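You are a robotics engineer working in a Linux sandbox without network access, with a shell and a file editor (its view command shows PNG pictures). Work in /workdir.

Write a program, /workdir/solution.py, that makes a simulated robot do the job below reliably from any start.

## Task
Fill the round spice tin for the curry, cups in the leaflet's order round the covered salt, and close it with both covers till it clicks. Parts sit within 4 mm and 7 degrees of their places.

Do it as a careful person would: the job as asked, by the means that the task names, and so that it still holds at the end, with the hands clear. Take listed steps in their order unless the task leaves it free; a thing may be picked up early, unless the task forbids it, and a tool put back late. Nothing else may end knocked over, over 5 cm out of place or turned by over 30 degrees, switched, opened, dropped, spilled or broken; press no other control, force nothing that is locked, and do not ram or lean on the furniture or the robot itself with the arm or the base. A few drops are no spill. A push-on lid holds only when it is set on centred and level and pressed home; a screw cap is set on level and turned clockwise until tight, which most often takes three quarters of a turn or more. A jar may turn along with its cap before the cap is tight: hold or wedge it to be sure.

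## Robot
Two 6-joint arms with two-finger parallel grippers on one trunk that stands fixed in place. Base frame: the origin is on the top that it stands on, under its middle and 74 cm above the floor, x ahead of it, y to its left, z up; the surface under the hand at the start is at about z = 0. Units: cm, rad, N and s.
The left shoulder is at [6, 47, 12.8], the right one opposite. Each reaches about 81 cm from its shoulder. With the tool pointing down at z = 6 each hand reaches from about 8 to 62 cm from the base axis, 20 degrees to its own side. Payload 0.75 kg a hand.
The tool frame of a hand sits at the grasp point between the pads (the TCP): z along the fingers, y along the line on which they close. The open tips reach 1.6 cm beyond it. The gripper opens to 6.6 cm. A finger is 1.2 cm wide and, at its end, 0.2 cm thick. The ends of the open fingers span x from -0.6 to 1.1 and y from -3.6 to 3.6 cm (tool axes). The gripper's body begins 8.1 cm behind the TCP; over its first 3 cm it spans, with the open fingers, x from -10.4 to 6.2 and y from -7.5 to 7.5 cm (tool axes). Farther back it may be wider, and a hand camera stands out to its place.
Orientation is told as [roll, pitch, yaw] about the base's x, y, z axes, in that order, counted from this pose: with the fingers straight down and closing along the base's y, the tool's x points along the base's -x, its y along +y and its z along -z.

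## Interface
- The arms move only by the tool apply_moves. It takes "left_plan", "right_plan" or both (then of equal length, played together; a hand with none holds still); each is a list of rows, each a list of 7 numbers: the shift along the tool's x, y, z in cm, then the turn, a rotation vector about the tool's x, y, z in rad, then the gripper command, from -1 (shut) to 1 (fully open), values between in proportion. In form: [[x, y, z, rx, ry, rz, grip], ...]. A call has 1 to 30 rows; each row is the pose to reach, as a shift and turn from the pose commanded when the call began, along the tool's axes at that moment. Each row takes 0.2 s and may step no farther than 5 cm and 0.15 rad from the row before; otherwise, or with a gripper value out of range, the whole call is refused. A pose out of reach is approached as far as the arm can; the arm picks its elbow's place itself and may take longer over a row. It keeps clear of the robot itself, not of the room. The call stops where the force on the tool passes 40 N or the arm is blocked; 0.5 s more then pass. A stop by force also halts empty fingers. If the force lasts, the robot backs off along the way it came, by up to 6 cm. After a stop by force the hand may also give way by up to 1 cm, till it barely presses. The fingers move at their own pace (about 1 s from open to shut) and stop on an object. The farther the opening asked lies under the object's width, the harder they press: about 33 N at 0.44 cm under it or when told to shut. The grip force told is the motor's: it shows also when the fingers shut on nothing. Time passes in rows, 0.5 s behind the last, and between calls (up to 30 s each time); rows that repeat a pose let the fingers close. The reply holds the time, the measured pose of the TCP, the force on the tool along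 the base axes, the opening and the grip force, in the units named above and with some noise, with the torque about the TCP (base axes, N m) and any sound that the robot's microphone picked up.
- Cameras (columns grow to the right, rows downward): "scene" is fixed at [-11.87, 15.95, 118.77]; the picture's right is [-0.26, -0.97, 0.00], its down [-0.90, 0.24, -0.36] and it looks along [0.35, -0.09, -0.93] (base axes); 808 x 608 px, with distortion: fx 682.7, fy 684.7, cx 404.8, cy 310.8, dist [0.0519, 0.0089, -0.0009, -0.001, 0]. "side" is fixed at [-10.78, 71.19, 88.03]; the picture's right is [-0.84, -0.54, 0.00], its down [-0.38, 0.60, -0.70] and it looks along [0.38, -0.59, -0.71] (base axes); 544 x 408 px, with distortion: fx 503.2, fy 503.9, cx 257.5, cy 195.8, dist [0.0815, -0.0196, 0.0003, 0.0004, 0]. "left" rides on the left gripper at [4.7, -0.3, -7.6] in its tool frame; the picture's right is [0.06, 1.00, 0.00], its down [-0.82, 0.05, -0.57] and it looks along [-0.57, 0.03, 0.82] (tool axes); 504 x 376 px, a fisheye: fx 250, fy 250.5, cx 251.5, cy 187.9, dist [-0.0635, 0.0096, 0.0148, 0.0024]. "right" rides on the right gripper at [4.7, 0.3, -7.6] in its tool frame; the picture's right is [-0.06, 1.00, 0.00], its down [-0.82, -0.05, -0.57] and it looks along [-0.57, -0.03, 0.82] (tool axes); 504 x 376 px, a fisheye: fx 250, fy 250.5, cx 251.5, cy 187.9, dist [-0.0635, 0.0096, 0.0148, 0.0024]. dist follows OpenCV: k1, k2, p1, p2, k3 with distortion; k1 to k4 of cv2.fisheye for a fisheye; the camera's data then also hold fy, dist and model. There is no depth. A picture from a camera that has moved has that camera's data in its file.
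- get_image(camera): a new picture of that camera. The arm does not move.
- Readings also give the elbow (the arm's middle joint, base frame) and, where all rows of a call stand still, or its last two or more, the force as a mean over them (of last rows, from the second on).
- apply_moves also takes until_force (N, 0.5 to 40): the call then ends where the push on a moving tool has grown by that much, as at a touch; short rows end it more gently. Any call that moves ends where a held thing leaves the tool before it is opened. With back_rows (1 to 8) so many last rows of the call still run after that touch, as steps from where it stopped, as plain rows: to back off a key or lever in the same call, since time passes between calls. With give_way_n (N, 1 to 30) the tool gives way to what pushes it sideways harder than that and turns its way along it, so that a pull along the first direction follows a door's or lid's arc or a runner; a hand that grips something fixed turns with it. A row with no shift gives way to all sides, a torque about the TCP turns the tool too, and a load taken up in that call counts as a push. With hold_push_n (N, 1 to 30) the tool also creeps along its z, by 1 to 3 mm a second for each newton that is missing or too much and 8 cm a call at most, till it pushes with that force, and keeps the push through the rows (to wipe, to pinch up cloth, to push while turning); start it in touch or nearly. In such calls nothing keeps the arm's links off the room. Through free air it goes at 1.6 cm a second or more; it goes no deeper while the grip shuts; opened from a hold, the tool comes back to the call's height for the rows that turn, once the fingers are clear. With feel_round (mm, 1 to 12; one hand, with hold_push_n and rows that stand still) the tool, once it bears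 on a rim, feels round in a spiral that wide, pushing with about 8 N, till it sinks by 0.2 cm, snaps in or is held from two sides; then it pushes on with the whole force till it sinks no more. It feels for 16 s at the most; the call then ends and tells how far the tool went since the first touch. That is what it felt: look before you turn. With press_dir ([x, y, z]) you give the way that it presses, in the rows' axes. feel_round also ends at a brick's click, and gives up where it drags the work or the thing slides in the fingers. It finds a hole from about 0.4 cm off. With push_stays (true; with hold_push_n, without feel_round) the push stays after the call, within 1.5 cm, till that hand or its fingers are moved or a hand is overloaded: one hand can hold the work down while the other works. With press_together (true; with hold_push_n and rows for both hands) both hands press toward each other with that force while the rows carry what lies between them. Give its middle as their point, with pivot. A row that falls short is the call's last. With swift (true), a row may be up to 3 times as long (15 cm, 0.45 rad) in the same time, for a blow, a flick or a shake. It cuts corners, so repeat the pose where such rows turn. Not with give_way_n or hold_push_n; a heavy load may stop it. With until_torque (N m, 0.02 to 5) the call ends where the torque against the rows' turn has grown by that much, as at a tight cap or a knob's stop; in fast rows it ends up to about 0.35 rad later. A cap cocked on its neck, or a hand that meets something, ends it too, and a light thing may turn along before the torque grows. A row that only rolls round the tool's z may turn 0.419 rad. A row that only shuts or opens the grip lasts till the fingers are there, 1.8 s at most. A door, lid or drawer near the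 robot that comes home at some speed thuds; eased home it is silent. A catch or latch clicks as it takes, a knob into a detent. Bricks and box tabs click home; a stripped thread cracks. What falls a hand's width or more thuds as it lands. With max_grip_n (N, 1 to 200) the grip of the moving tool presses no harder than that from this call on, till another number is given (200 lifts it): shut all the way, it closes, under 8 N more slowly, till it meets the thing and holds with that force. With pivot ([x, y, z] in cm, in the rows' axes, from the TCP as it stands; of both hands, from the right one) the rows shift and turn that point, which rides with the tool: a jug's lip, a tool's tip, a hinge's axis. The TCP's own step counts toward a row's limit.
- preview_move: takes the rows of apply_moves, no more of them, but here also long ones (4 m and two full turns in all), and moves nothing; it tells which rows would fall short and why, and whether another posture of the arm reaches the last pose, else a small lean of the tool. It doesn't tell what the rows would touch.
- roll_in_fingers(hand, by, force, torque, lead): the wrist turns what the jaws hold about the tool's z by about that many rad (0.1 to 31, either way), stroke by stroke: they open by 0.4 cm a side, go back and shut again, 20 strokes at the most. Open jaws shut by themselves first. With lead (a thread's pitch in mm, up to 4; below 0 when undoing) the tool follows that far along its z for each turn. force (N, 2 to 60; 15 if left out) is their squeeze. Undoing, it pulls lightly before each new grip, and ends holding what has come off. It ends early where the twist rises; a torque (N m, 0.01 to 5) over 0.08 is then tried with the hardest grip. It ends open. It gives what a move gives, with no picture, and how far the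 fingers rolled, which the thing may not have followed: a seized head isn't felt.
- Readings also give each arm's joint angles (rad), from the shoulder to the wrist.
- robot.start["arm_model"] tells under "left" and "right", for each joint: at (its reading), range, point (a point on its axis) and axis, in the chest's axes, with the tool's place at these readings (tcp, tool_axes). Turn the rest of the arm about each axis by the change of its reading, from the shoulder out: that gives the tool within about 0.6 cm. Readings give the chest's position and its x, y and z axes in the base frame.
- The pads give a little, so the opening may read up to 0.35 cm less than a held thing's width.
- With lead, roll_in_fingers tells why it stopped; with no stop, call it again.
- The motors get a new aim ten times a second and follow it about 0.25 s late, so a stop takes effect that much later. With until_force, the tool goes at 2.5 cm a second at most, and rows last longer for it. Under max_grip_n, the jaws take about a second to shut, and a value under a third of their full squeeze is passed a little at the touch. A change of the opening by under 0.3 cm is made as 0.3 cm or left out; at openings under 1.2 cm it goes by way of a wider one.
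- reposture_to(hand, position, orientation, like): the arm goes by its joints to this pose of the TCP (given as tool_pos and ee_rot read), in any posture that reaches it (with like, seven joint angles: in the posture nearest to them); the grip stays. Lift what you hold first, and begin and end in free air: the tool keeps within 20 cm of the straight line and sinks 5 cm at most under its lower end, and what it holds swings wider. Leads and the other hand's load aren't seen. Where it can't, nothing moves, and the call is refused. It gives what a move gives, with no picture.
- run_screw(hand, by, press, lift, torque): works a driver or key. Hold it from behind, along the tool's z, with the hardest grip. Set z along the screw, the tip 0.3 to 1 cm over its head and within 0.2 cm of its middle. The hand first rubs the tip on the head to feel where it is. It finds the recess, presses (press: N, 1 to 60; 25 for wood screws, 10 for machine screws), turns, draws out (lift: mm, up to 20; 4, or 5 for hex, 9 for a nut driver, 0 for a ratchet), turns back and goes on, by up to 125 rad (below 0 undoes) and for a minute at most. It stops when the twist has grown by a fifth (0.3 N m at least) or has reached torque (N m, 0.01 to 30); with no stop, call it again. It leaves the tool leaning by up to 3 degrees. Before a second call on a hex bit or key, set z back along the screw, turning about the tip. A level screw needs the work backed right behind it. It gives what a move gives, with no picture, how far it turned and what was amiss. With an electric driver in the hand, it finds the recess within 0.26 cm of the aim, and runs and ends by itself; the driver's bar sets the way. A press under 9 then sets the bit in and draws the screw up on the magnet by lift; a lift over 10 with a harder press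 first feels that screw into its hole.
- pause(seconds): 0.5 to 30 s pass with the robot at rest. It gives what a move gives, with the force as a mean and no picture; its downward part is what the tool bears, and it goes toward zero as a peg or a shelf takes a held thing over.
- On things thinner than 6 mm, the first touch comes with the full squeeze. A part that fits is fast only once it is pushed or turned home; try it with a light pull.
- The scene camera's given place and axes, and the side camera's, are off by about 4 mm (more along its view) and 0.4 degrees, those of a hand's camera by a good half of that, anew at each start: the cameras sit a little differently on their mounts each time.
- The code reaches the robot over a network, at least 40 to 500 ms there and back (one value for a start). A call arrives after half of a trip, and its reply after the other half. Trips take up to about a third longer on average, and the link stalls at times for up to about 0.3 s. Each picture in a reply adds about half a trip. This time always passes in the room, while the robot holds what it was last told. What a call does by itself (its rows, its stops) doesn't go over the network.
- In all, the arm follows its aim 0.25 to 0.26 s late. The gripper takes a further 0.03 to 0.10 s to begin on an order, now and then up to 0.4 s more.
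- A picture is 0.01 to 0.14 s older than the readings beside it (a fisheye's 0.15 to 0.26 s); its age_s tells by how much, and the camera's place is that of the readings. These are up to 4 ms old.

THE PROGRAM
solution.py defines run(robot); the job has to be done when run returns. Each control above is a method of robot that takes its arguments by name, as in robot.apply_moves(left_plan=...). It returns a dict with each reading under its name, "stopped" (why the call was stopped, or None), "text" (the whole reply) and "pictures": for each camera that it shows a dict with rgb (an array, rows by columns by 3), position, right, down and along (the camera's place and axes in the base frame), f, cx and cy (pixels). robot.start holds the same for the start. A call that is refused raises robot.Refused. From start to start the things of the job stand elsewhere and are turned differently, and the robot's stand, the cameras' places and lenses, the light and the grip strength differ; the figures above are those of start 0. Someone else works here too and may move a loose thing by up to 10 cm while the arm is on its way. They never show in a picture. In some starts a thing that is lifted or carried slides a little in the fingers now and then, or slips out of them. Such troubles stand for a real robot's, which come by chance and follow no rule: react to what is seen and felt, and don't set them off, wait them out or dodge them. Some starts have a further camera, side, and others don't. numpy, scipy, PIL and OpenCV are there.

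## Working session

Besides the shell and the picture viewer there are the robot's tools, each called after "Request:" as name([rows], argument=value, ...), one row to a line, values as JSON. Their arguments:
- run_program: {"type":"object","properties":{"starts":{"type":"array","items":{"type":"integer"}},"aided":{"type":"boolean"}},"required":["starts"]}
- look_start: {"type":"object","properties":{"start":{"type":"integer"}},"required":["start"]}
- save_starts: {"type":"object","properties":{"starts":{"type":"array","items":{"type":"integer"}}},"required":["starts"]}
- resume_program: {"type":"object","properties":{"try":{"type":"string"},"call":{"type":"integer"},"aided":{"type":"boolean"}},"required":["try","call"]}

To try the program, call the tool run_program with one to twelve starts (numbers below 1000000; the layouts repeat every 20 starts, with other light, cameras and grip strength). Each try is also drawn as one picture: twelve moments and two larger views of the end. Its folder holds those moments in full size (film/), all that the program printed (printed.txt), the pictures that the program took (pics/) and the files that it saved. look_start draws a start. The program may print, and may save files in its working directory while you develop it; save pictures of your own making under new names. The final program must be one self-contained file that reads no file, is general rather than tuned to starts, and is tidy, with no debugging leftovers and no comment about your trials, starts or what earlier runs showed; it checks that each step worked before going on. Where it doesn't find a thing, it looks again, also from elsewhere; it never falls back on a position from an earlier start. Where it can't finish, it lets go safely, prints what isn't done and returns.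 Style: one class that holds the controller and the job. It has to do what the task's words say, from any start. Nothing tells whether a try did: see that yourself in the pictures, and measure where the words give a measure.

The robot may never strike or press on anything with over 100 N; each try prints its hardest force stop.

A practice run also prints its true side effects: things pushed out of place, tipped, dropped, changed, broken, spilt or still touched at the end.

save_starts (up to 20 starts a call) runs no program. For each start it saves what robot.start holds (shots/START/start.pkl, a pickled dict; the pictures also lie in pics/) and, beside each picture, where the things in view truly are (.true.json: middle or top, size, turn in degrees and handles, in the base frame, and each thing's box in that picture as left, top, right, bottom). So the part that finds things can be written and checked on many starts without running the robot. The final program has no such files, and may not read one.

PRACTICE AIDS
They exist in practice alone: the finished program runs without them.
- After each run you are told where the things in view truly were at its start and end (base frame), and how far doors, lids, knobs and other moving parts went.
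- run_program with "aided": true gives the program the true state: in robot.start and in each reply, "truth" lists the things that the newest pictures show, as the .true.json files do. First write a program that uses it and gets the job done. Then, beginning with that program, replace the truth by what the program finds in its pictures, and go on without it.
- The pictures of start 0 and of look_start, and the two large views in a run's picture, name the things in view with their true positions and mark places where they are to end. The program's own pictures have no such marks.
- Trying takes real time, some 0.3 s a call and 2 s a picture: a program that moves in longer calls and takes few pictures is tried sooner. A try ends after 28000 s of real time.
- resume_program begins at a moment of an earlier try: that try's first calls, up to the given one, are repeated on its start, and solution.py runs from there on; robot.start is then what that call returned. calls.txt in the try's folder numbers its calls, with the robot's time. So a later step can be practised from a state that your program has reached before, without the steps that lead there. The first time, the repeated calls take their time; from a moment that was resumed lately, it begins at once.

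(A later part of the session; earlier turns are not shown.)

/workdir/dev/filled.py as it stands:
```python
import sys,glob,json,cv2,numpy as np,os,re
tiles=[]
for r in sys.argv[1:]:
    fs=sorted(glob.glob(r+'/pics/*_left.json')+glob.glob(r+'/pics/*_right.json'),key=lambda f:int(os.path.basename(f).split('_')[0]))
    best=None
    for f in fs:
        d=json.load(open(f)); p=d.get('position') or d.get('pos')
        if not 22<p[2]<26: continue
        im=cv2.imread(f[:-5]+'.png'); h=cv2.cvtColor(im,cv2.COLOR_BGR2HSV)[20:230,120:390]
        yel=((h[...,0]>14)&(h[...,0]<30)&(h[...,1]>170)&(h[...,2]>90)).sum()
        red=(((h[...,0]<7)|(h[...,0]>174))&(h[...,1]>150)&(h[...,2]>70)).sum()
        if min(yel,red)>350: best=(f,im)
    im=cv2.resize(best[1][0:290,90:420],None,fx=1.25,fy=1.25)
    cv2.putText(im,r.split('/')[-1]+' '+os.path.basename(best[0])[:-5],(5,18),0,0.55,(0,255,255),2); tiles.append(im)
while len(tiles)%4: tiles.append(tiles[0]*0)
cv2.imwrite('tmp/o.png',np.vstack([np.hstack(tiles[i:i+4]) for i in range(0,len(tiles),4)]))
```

Request:
run_program(starts=[140,141,143,144,145,146,147,148,149,150,152,156])

```text
start 140: the program ran to its end; ended at 800 s after 455 calls; force stops 0; side effects: none; picture: runs/035_start140/film.png
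truly, at the start (base frame, cm): round spice tin middle [42.2, -5.5, 3.3], turned -98.0 degrees; salt cup middle [29.4, -45.0, 1.7], turned -91.0 degrees; turmeric cup middle [43.7, 16.4, 1.7], turned 50.0 degrees; mustard seed cup middle [44.1, -24.8, 1.7], turned 138.0 degrees; chilli powder cup middle [53.6, 11.6, 1.7], turned -23.0 degrees; curry leaf cup middle [22.9, 4.4, 1.7], turned 158.0 degrees; split gram cup middle [13.7, 4.6, 1.7], turned -75.0 degrees; cumin cup middle [26.9, 35.9, 1.7], turned 81.0 degrees; flat inner cover middle [54.1, 37.2, 0.9], turned 85.0 degrees; salt cover middle [20.5, -25.7, 1.0], turned 158.0 degrees; domed cover middle [48.0, -43.3, 2.1], turned -165.0 degrees; leaflet middle [73.7, 2.5, 13.3], turned -91.0 degrees
truly, at the end (base frame, cm): round spice tin middle [42.2, -5.5, 3.3], turned -98.0 degrees; salt cup middle [42.1, -5.4, 2.1], turned -47.0 degrees; turmeric cup middle [35.9, -4.5, 2.1], turned -69.0 degrees; mustard seed cup middle [38.2, -10.5, 2.1], turned 151.0 degrees; chilli powder cup middle [44.6, -11.3, 2.1], turned -15.0 degrees; curry leaf cup middle [48.5, -6.3, 2.1], turned 91.0 degrees; split gram cup middle [46.1, -0.4, 2.1], turned -102.0 degrees; cumin cup middle [39.7, 0.5, 2.1], turned 63.0 degrees; flat inner cover middle [42.2, -5.5, 6.2], turned 68.0 degrees; salt cover middle [42.1, -5.4, 4.3], turned 153.0 degrees; domed cover middle [42.2, -5.5, 7.7], turned -118.0 degrees
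Setback: stopped in row 8 (left hand): the held thing left the tool; the commanded pose is now the measured one.
Setback: stopped in row 12 (left hand): the held thing left the tool; the commanded pose is now the measured one.
Setback: the left hand can't reach that far.
The tin is filled and has clicked shut.

start 141: the program ran to its end; ended at 585 s after 334 calls; force stops 0; side effects: none; picture: runs/035_start141/film.png
truly, at the start (base frame, cm): round spice tin middle [46.6, 11.7, 3.3], turned -110.0 degrees; salt cup middle [23.8, 18.0, 1.7], turned 158.0 degrees; turmeric cup middle [17.4, 27.2, 1.7], turned 102.0 degrees; mustard seed cup middle [20.7, -14.1, 1.7], turned -122.0 degrees; chilli powder cup middle [34.9, 36.7, 1.7], turned -65.0 degrees; curry leaf cup middle [8.0, 32.3, 1.7], turned -76.0 degrees; split gram cup middle [51.5, -8.4, 1.7], turned 86.0 degrees; cumin cup middle [33.5, 54.1, 1.7], turned 157.0 degrees; flat inner cover middle [52.0, 42.5, 0.9], turned -99.0 degrees; salt cover middle [26.4, 5.3, 1.0], turned -140.0 degrees; domed cover middle [44.5, -26.8, 2.1], turned -102.0 degrees; leaflet middle [72.1, 8.1, 13.3], turned -92.0 degrees
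truly, at the end (base frame, cm): round spice tin middle [46.6, 11.7, 3.3], turned -110.0 degrees; salt cup middle [46.6, 11.8, 2.1], turned 175.0 degrees; turmeric cup middle [40.7, 14.0, 2.1], turned 134.0 degrees; mustard seed cup middle [41.7, 7.6, 2.1], turned 156.0 degrees; chilli powder cup middle [47.7, 5.4, 2.1], turned -140.0 degrees; curry leaf cup middle [52.6, 9.6, 2.1], turned 178.0 degrees; split gram cup middle [51.5, 15.9, 2.1], turned -113.0 degrees; cumin cup middle [45.6, 18.0, 2.1], turned 52.0 degrees; flat inner cover middle [46.6, 11.7, 6.2], turned -136.0 degrees; salt cover middle [46.6, 11.8, 4.3], turned -117.0 degrees; domed cover middle [46.6, 11.7, 7.7], turned -27.0 degrees
The tin is filled and has clicked shut.

start 143: the program ran to its end; ended at 686 s after 359 calls; force stops 0; side effects: none; picture: runs/035_start143/film.png
truly, at the start (base frame, cm): round spice tin middle [43.0, 6.1, 3.3], turned 7.0 degrees; salt cup middle [24.8, -14.5, 1.7], turned -96.0 degrees; turmeric cup middle [21.0, 0.5, 1.7], turned -8.0 degrees; mustard seed cup middle [36.4, -15.5, 1.7], turned 143.0 degrees; chilli powder cup middle [3.2, 13.8, 1.7], turned -79.0 degrees; curry leaf cup middle [24.8, 10.5, 1.7], turned 115.0 degrees; split gram cup middle [45.8, -22.2, 1.7], turned -126.0 degrees; cumin cup middle [14.8, 11.3, 1.7], turned 89.0 degrees; flat inner cover middle [42.4, 33.5, 0.9], turned 123.0 degrees; salt cover middle [15.6, -35.3, 1.0], turned 135.0 degrees; domed cover middle [48.6, -45.6, 2.1], turned -117.0 degrees; leaflet middle [68.3, -1.6, 13.3], turned -89.0 degrees
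truly, at the end (base frame, cm): round spice tin middle [42.9, 5.7, 3.3], turned 8.0 degrees; salt cup middle [42.8, 5.8, 2.1], turned -100.0 degrees; turmeric cup middle [37.0, 8.2, 2.1], turned 34.0 degrees; mustard seed cup middle [37.9, 1.9, 2.1], turned 103.0 degrees; chilli powder cup middle [43.7, -0.5, 2.1], turned -84.0 degrees; curry leaf cup middle [48.8, 3.4, 2.1], turned 145.0 degrees; split gram cup middle [47.9, 9.6, 2.1], turned 42.0 degrees; cumin cup middle [42.1, 12.0, 2.1], turned 72.0 degrees; flat inner cover middle [42.8, 5.9, 6.3], turned 95.0 degrees; salt cover middle [42.8, 5.8, 4.3], turned -95.0 degrees; domed cover middle [42.9, 5.7, 7.7], turned -64.0 degrees
The tin is filled and has clicked shut.

start 144: the program ran to its end; ended at 563 s after 344 calls; force stops 0; side effects: none; picture: runs/035_start144/film.png
truly, at the start (base frame, cm): round spice tin middle [40.0, 0.0, 3.3], turned -90.0 degrees; salt cup middle [44.9, -17.2, 1.7], turned 98.0 degrees; turmeric cup middle [52.0, 16.2, 1.7], turned -92.0 degrees; mustard seed cup middle [56.2, 4.8, 1.7], turned -96.0 degrees; chilli powder cup middle [16.8, 2.4, 1.7], turned -171.0 degrees; curry leaf cup middle [28.1, 18.7, 1.7], turned 104.0 degrees; split gram cup middle [17.0, -7.3, 1.7], turned -36.0 degrees; cumin cup middle [24.7, 39.6, 1.7], turned 145.0 degrees; flat inner cover middle [60.2, 36.2, 0.9], turned 122.0 degrees; salt cover middle [32.3, -27.7, 1.0], turned 72.0 degrees; domed cover middle [55.0, -38.4, 2.1], turned -26.0 degrees; leaflet middle [72.4, 0.0, 13.3], turned -90.0 degrees
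truly, at the end (base frame, cm): round spice tin middle [39.7, -0.1, 3.3], turned -88.0 degrees; salt cup middle [39.6, -0.1, 2.1], turned 113.0 degrees; turmeric cup middle [33.3, -0.2, 2.1], turned 113.0 degrees; mustard seed cup middle [36.6, -5.7, 2.1], turned -138.0 degrees; chilli powder cup middle [43.0, -5.5, 2.1], turned -129.0 degrees; curry leaf cup middle [46.0, 0.2, 2.1], turned 137.0 degrees; split gram cup middle [42.6, 5.5, 2.1], turned 104.0 degrees; cumin cup middle [36.3, 5.4, 2.1], turned 99.0 degrees; flat inner cover middle [39.7, -0.1, 6.2], turned 79.0 degrees; salt cover middle [39.6, -0.1, 4.3], turned 95.0 degrees; domed cover middle [39.7, -0.1, 7.7], turned 16.0 degrees
Setback: the salt is not where it was.
The tin is filled and has clicked shut.

start 145: the program ran to its end; ended at 546 s after 330 calls; force stops 0; side effects: none; picture: runs/035_start145/film.png
truly, at the start (base frame, cm): round spice tin middle [37.3, 5.0, 3.3], turned -89.0 degrees; salt cup middle [21.0, -7.5, 1.7], turned -64.0 degrees; turmeric cup middle [28.1, 23.7, 1.7], turned -6.0 degrees; mustard seed cup middle [31.5, -13.0, 1.7], turned 48.0 degrees; chilli powder cup middle [11.6, 25.7, 1.7], turned -87.0 degrees; curry leaf cup middle [11.9, 9.9, 1.7], turned 104.0 degrees; split gram cup middle [42.9, -11.9, 1.7], turned 40.0 degrees; cumin cup middle [46.7, 20.8, 1.7], turned 174.0 degrees; flat inner cover middle [42.1, 43.1, 0.9], turned -66.0 degrees; salt cover middle [7.7, -25.3, 1.0], turned -145.0 degrees; domed cover middle [36.4, -34.5, 2.1], turned 74.0 degrees; leaflet middle [63.4, -7.0, 13.3], turned -87.0 degrees
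truly, at the end (base frame, cm): round spice tin middle [37.4, 5.0, 3.3], turned -89.0 degrees; salt cup middle [37.3, 5.0, 2.1], turned -44.0 degrees; turmeric cup middle [31.1, 5.0, 2.1], turned 31.0 degrees; mustard seed cup middle [34.3, -0.5, 2.1], turned 54.0 degrees; chilli powder cup middle [40.6, -0.3, 2.1], turned -86.0 degrees; curry leaf cup middle [43.8, 5.1, 2.1], turned -179.0 degrees; cumin cup middle [34.2, 10.5, 2.1], turned 138.0 degrees; flat inner cover middle [37.5, 5.1, 6.2], turned -114.0 degrees; domed cover middle [37.4, 5.0, 7.7], turned 109.0 degrees
The tin is filled and has clicked shut.

start 146: the program ran to its end; ended at 497 s after 321 calls; force stops 0; side effects: none; picture: runs/035_start146/film.png
truly, at the start (base frame, cm): round spice tin middle [35.0, -10.0, 3.3], turned -90.0 degrees; salt cup middle [16.8, -9.2, 1.7], turned 113.0 degrees; turmeric cup middle [30.4, 6.5, 1.7], turned -135.0 degrees; mustard seed cup middle [17.3, -20.9, 1.7], turned 106.0 degrees; chilli powder cup middle [13.3, 10.7, 1.7], turned -9.0 degrees; curry leaf cup middle [19.7, -0.4, 1.7], turned -166.0 degrees; split gram cup middle [39.6, -29.0, 1.7], turned 133.0 degrees; cumin cup middle [13.1, 21.4, 1.7], turned 26.0 degrees; flat inner cover middle [37.6, 32.3, 0.9], turned -41.0 degrees; salt cover middle [25.0, -42.0, 1.0], turned 105.0 degrees; domed cover middle [55.7, -51.3, 2.1], turned 118.0 degrees; leaflet middle [65.6, -11.2, 13.3], turned -90.0 degrees
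truly, at the end (base frame, cm): round spice tin middle [35.0, -9.9, 3.3], turned -90.0 degrees; salt cup middle [35.0, -9.9, 2.1], turned 92.0 degrees; turmeric cup middle [28.6, -10.0, 2.1], turned -42.0 degrees; mustard seed cup middle [31.8, -15.4, 2.1], turned 90.0 degrees; chilli powder cup middle [38.1, -15.4, 2.1], turned -167.0 degrees; curry leaf cup middle [41.4, -9.8, 2.1], turned 123.0 degrees; split gram cup middle [38.2, -4.4, 2.1], turned 167.0 degrees; cumin cup middle [31.8, -4.4, 2.1], turned 32.0 degrees; flat inner cover middle [35.0, -9.8, 6.2], turned -78.0 degrees; salt cover middle [35.0, -9.9, 4.3], turned 141.0 degrees; domed cover middle [35.0, -9.9, 7.7], turned 174.0 degrees
The tin is filled and has clicked shut.

start 147: the program ran to its end; ended at 495 s after 323 calls; force stops 0; side effects: none; picture: runs/035_start147/film.png
truly, at the start (base frame, cm): round spice tin middle [38.6, -0.9, 3.3], turned -82.0 degrees; salt cup middle [19.8, -21.0, 1.7], turned 45.0 degrees; turmeric cup middle [21.6, 8.2, 1.7], turned 153.0 degrees; mustard seed cup middle [16.4, -33.6, 1.7], turned 79.0 degrees; chilli powder cup middle [56.7, 3.3, 1.7], turned 72.0 degrees; curry leaf cup middle [19.3, 26.3, 1.7], turned -168.0 degrees; split gram cup middle [35.2, -19.6, 1.7], turned -78.0 degrees; cumin cup middle [25.2, 17.6, 1.7], turned 22.0 degrees; flat inner cover middle [40.0, 41.6, 0.9], turned 31.0 degrees; salt cover middle [18.1, -9.6, 1.0], turned -141.0 degrees; domed cover middle [52.0, -37.5, 2.1], turned 104.0 degrees; leaflet middle [72.9, 1.2, 13.3], turned -88.0 degrees
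truly, at the end (base frame, cm): round spice tin middle [38.5, -1.0, 3.3], turned -82.0 degrees; salt cup middle [38.5, -0.9, 2.1], turned 37.0 degrees; turmeric cup middle [32.3, -1.8, 2.1], turned -140.0 degrees; mustard seed cup middle [36.1, -6.9, 2.1], turned 85.0 degrees; chilli powder cup middle [42.4, -6.0, 2.1], turned 48.0 degrees; curry leaf cup middle [44.8, -0.1, 2.1], turned -121.0 degrees; split gram cup middle [40.9, 4.9, 2.1], turned 109.0 degrees; cumin cup middle [34.7, 4.0, 2.1], turned 17.0 degrees; flat inner cover middle [38.6, -1.0, 6.3], turned -15.0 degrees; salt cover middle [38.5, -0.9, 4.3], turned -161.0 degrees; domed cover middle [38.5, -1.0, 7.7], turned 147.0 degrees
The tin is filled and has clicked shut.

start 148: the program ran to its end; ended at 507 s after 301 calls; force stops 0; side effects: none; picture: runs/035_start148/film.png
truly, at the start (base frame, cm): round spice tin middle [31.8, 1.6, 3.3], turned 180.0 degrees; salt cup middle [20.9, -19.7, 1.7], turned -106.0 degrees; turmeric cup middle [13.6, 7.6, 1.7], turned -177.0 degrees; mustard seed cup middle [39.1, -14.7, 1.7], turned -59.0 degrees; chilli powder cup middle [22.8, 18.6, 1.7], turned -112.0 degrees; curry leaf cup middle [-3.6, 33.3, 1.7], turned -150.0 degrees; split gram cup middle [10.9, -0.6, 1.7], turned 111.0 degrees; cumin cup middle [20.3, 37.6, 1.7], turned -104.0 degrees; flat inner cover middle [39.1, 28.3, 0.9], turned -82.0 degrees; salt cover middle [20.5, -33.9, 1.0], turned 120.0 degrees; domed cover middle [39.5, -35.2, 2.1], turned -86.0 degrees; leaflet middle [62.3, 2.1, 13.3], turned -88.0 degrees
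truly, at the end (base frame, cm): round spice tin middle [31.7, 1.3, 3.3], turned -179.0 degrees; salt cup middle [31.6, 1.3, 2.1], turned -104.0 degrees; turmeric cup middle [26.2, -1.9, 2.1], turned 111.0 degrees; mustard seed cup middle [31.7, -5.0, 2.1], turned -23.0 degrees; chilli powder cup middle [37.3, -1.8, 2.1], turned -98.0 degrees; curry leaf cup middle [37.1, 4.6, 2.1], turned -173.0 degrees; split gram cup middle [31.5, 7.7, 2.1], turned -127.0 degrees; cumin cup middle [26.2, 4.4, 2.1], turned -115.0 degrees; flat inner cover middle [31.7, 1.4, 6.3], turned -112.0 degrees; salt cover middle [31.6, 1.3, 4.3], turned 138.0 degrees; domed cover middle [31.7, 1.3, 7.7], turned -44.0 degrees
The tin is filled and has clicked shut.

start 149: the program ran to its end; ended at 541 s after 364 calls; force stops 0; side effects: none; picture: runs/035_start149/film.png
truly, at the start (base frame, cm): round spice tin middle [18.6, -10.7, 3.3], turned -86.0 degrees; salt cup middle [15.9, -31.3, 1.7], turned -103.0 degrees; turmeric cup middle [11.9, 12.5, 1.7], turned -24.0 degrees; mustard seed cup middle [33.6, -50.5, 1.7], turned -166.0 degrees; chilli powder cup middle [32.6, 24.0, 1.7], turned -174.0 degrees; curry leaf cup middle [23.1, 18.1, 1.7], turned -165.0 degrees; split gram cup middle [54.3, -10.7, 1.7], turned -55.0 degrees; cumin cup middle [51.0, 2.5, 1.7], turned 38.0 degrees; flat inner cover middle [58.4, 32.5, 0.9], turned -63.0 degrees; salt cover middle [34.8, -23.8, 1.0], turned -25.0 degrees; domed cover middle [51.5, -47.3, 2.1], turned 104.0 degrees; leaflet middle [71.8, -10.6, 13.3], turned -87.0 degrees
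truly, at the end (base frame, cm): round spice tin middle [18.6, -10.6, 3.3], turned -86.0 degrees; salt cup middle [18.5, -10.5, 2.1], turned -89.0 degrees; turmeric cup middle [12.2, -11.0, 2.1], turned 61.0 degrees; mustard seed cup middle [15.8, -16.2, 2.1], turned -106.0 degrees; chilli powder cup middle [22.2, -15.8, 2.1], turned 152.0 degrees; curry leaf cup middle [24.9, -10.1, 2.1], turned -107.0 degrees; split gram cup middle [21.3, -4.8, 2.1], turned -31.0 degrees; cumin cup middle [14.9, -5.3, 2.1], turned 83.0 degrees; flat inner cover middle [18.7, -10.5, 6.2], turned -124.0 degrees; salt cover middle [18.5, -10.5, 4.3], turned 6.0 degrees; domed cover middle [18.6, -10.6, 7.7], turned 175.0 degrees
Setback: stopped in row 14 (left hand): the held thing left the tool; the commanded pose is now the measured one.
The tin is filled and has clicked shut.

start 150: the program ran to its end; ended at 580 s after 362 calls; force stops 0; side effects: none; picture: runs/035_start150/film.png
truly, at the start (base frame, cm): round spice tin middle [38.9, 0.2, 3.3], turned -89.0 degrees; salt cup middle [32.1, -16.9, 1.7], turned -144.0 degrees; turmeric cup middle [40.7, 18.3, 1.7], turned -173.0 degrees; mustard seed cup middle [51.9, -16.5, 1.7], turned -97.0 degrees; chilli powder cup middle [9.9, 4.6, 1.7], turned 70.0 degrees; curry leaf cup middle [19.6, 9.3, 1.7], turned 125.0 degrees; split gram cup middle [16.6, -23.1, 1.7], turned 8.0 degrees; cumin cup middle [31.5, 22.3, 1.7], turned 179.0 degrees; flat inner cover middle [37.9, 38.8, 0.9], turned 172.0 degrees; salt cover middle [26.1, -40.3, 1.0], turned 61.0 degrees; domed cover middle [47.9, -40.8, 2.1], turned -59.0 degrees; leaflet middle [67.0, 6.3, 13.3], turned -88.0 degrees
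truly, at the end (base frame, cm): round spice tin middle [38.8, 0.0, 3.3], turned -90.0 degrees; salt cup middle [38.9, -0.1, 2.1], turned -138.0 degrees; turmeric cup middle [32.4, 0.1, 2.1], turned -139.0 degrees; mustard seed cup middle [35.6, -5.4, 2.1], turned 128.0 degrees; chilli powder cup middle [42.0, -5.5, 2.1], turned 138.0 degrees; curry leaf cup middle [45.2, 0.0, 2.1], turned 69.0 degrees; split gram cup middle [42.0, 5.5, 2.1], turned 165.0 degrees; cumin cup middle [35.7, 5.5, 2.1], turned 153.0 degrees; flat inner cover middle [38.9, 0.1, 6.3], turned 132.0 degrees; salt cover middle [38.9, -0.1, 4.3], turned 100.0 degrees; domed cover middle [38.8, 0.0, 7.7], turned -14.0 degrees
The tin is filled and has clicked shut.

start 152: the program ran to its end; ended at 593 s after 361 calls; force stops 0; side effects: none; picture: runs/035_start152/film.png
truly, at the start (base frame, cm): round spice tin middle [42.8, 14.2, 3.3], turned -50.0 degrees; salt cup middle [27.6, -8.9, 1.7], turned 84.0 degrees; turmeric cup middle [20.5, 13.1, 1.7], turned -19.0 degrees; mustard seed cup middle [56.0, -5.0, 1.7], turned -176.0 degrees; chilli powder cup middle [9.8, 17.5, 1.7], turned -69.0 degrees; curry leaf cup middle [19.4, 0.3, 1.7], turned -91.0 degrees; split gram cup middle [15.1, -11.0, 1.7], turned -161.0 degrees; cumin cup middle [28.5, 55.7, 1.7], turned -70.0 degrees; flat inner cover middle [52.6, 49.4, 0.9], turned -161.0 degrees; salt cover middle [12.1, -21.6, 1.0], turned 39.0 degrees; domed cover middle [47.3, -24.8, 2.1], turned -96.0 degrees
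truly, at the end (base frame, cm): round spice tin middle [42.6, 14.5, 3.3], turned -49.0 degrees; salt cup middle [42.6, 14.4, 2.1], turned 112.0 degrees; turmeric cup middle [36.7, 16.5, 2.1], turned 18.0 degrees; mustard seed cup middle [37.8, 10.3, 2.1], turned -20.0 degrees; chilli powder cup middle [43.9, 8.3, 2.1], turned -72.0 degrees; curry leaf cup middle [48.6, 12.5, 2.1], turned -36.0 degrees; split gram cup middle [47.5, 18.7, 2.1], turned -39.0 degrees; cumin cup middle [41.4, 20.7, 2.1], turned -6.0 degrees; flat inner cover middle [42.5, 14.5, 6.2], turned 155.0 degrees; salt cover middle [42.6, 14.4, 4.3], turned 84.0 degrees; domed cover middle [42.6, 14.5, 7.7], turned -27.0 degrees
Setback: stopped in row 7 (left hand): the held thing left the tool; the commanded pose is now the measured one.
The tin is filled and has clicked shut.

start 156: the program ran to its end; ended at 626 s after 347 calls; force stops 0; side effects: none; picture: runs/035_start156/film.png
truly, at the start (base frame, cm): round spice tin middle [40.0, 0.0, 3.3], turned -90.0 degrees; salt cup middle [28.1, -43.1, 1.7], turned -104.0 degrees; turmeric cup middle [56.3, -2.8, 1.7], turned 117.0 degrees; mustard seed cup middle [12.1, -20.3, 1.7], turned 156.0 degrees; chilli powder cup middle [12.4, 32.5, 1.7], turned -2.0 degrees; curry leaf cup middle [21.7, -3.2, 1.7], turned -37.0 degrees; split gram cup middle [49.8, -17.0, 1.7], turned 149.0 degrees; cumin cup middle [22.1, 21.8, 1.7], turned 143.0 degrees; flat inner cover middle [41.6, 32.4, 0.9], turned -21.0 degrees; salt cover middle [24.2, -12.8, 1.0], turned 98.0 degrees; domed cover middle [51.4, -40.4, 2.1], turned 132.0 degrees
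truly, at the end (base frame, cm): round spice tin middle [39.9, -0.1, 3.3], turned -90.0 degrees; salt cup middle [39.8, 0.0, 2.1], turned -58.0 degrees; turmeric cup middle [33.5, 0.0, 2.1], turned -169.0 degrees; mustard seed cup middle [36.7, -5.5, 2.1], turned 126.0 degrees; chilli powder cup middle [43.2, -5.5, 2.1], turned 161.0 degrees; curry leaf cup middle [46.3, -0.1, 2.1], turned 10.0 degrees; split gram cup middle [43.2, 5.4, 2.1], turned -32.0 degrees; cumin cup middle [36.8, 5.5, 2.1], turned 132.0 degrees; flat inner cover middle [39.9, 0.1, 6.2], turned -52.0 degrees; salt cover middle [39.8, 0.0, 4.3], turned 94.0 degrees; domed cover middle [39.9, -0.1, 7.7], turned 179.0 degrees
Setback: stopped in row 12 (left hand): the held thing left the tool; the commanded pose is now the measured one.
The tin is filled and has clicked shut.
```

```bash
cd /workdir; python dev/filled.py runs/035_start*; python -c "
import cv2;im=cv2.imread('tmp/o.png');cv2.imwrite('tmp/o.png',cv2.resize(im,None,fx=.8,fy=.8,interpolation=cv2.INTER_AREA))"; md5sum solution.py runs/035_start140/solution.py; grep -niE "truth|pickle|open\(|start [0-9]|debug|trial" solution.py | head; awk 'length>120' solution.py | wc -l
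```

```text
55ef4f29cac8b6e88c52e0ea6d107f09  solution.py
55ef4f29cac8b6e88c52e0ea6d107f09  runs/035_start140/solution.py
284:        trials = parents[:, None] + steps
285:        scores = score(trials.reshape(-1, len(spreads))).reshape(len(parents), -1)
286:        starts, scores = trials[np.arange(len(parents)), scores.argmax(1)], scores.max(1)
0
```

View /workdir/tmp/o.png

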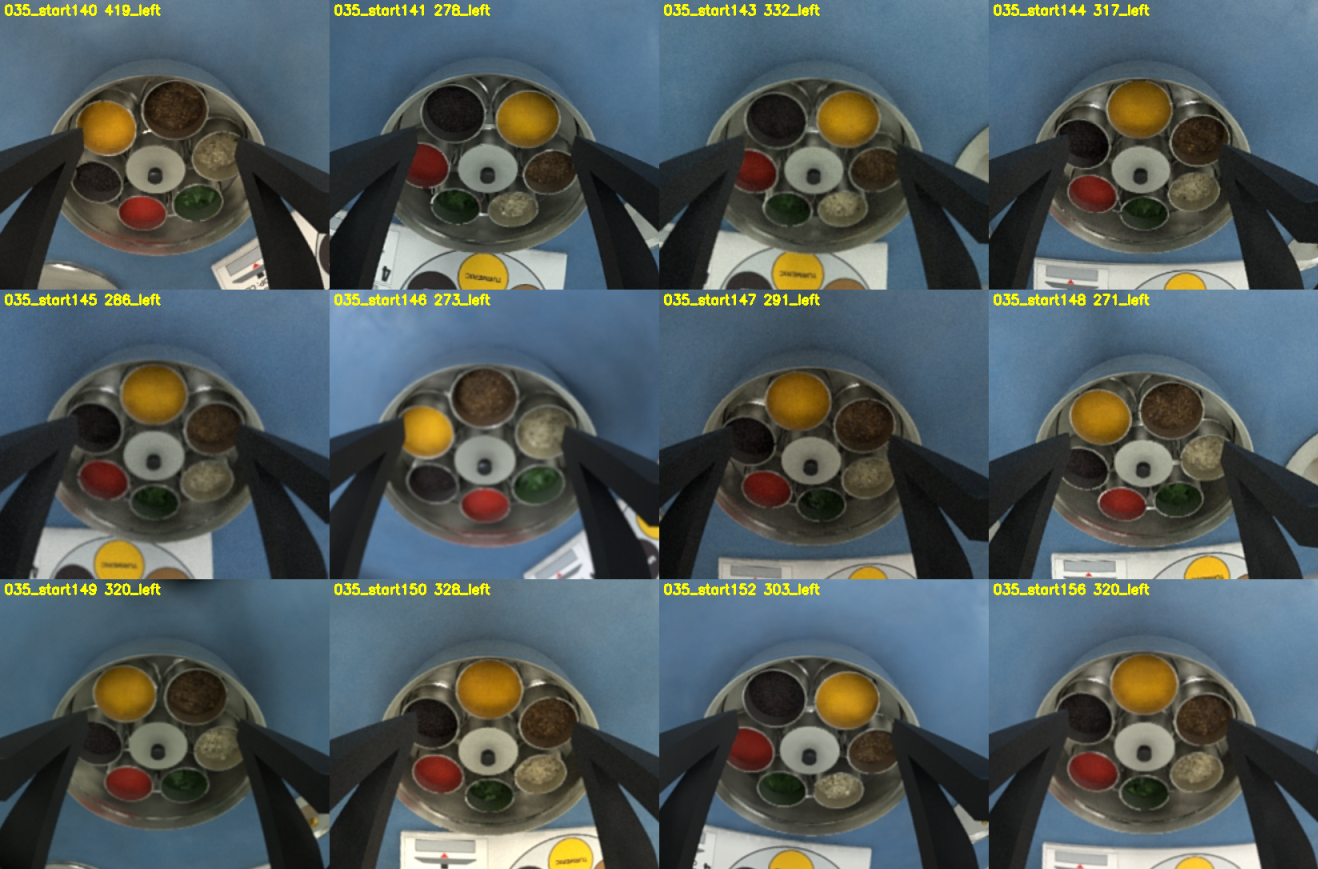

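View /workdir/runs/035_start140/film.png

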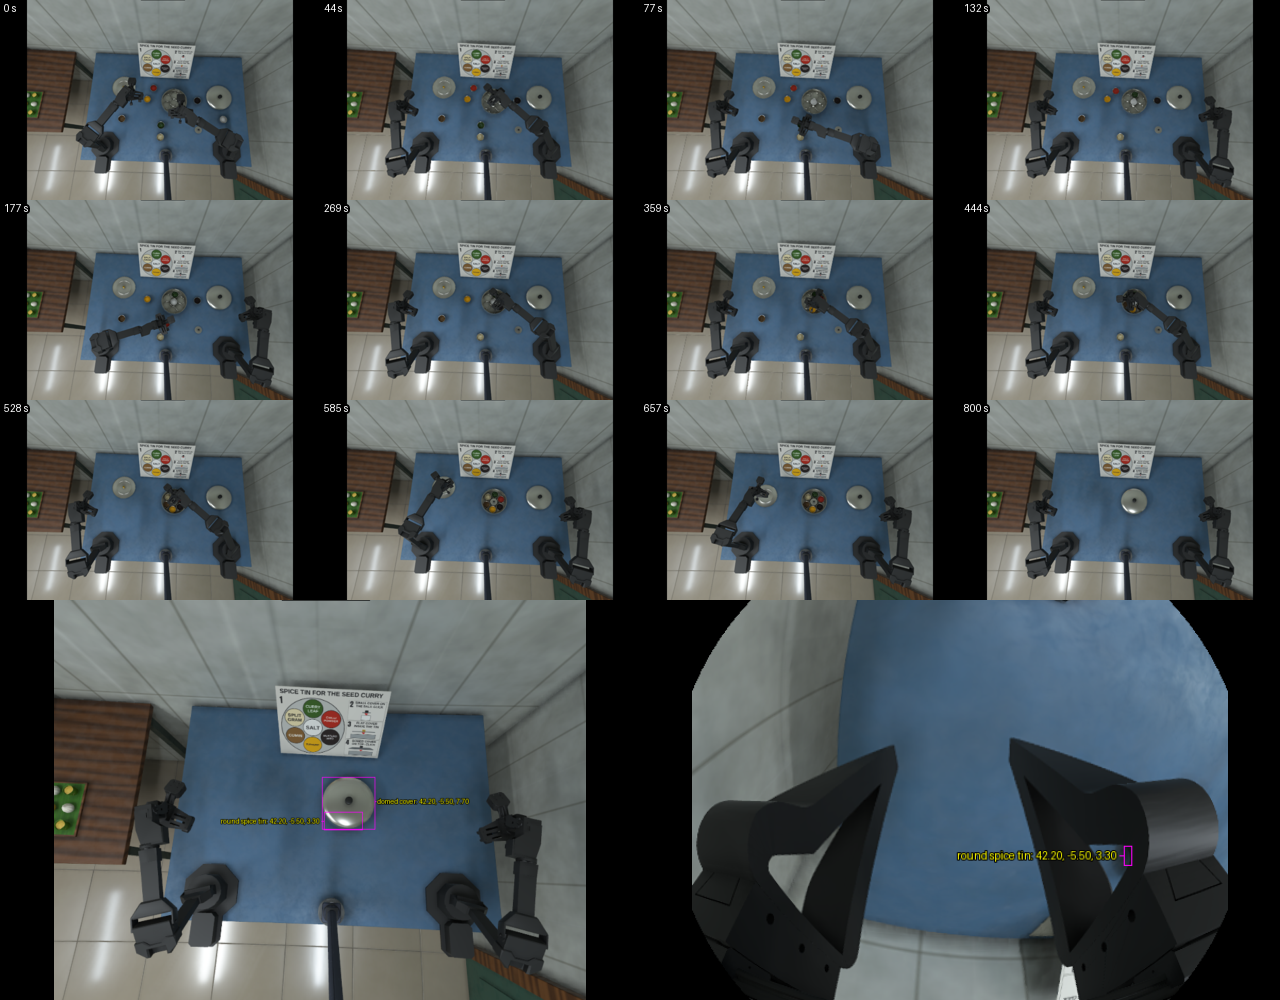

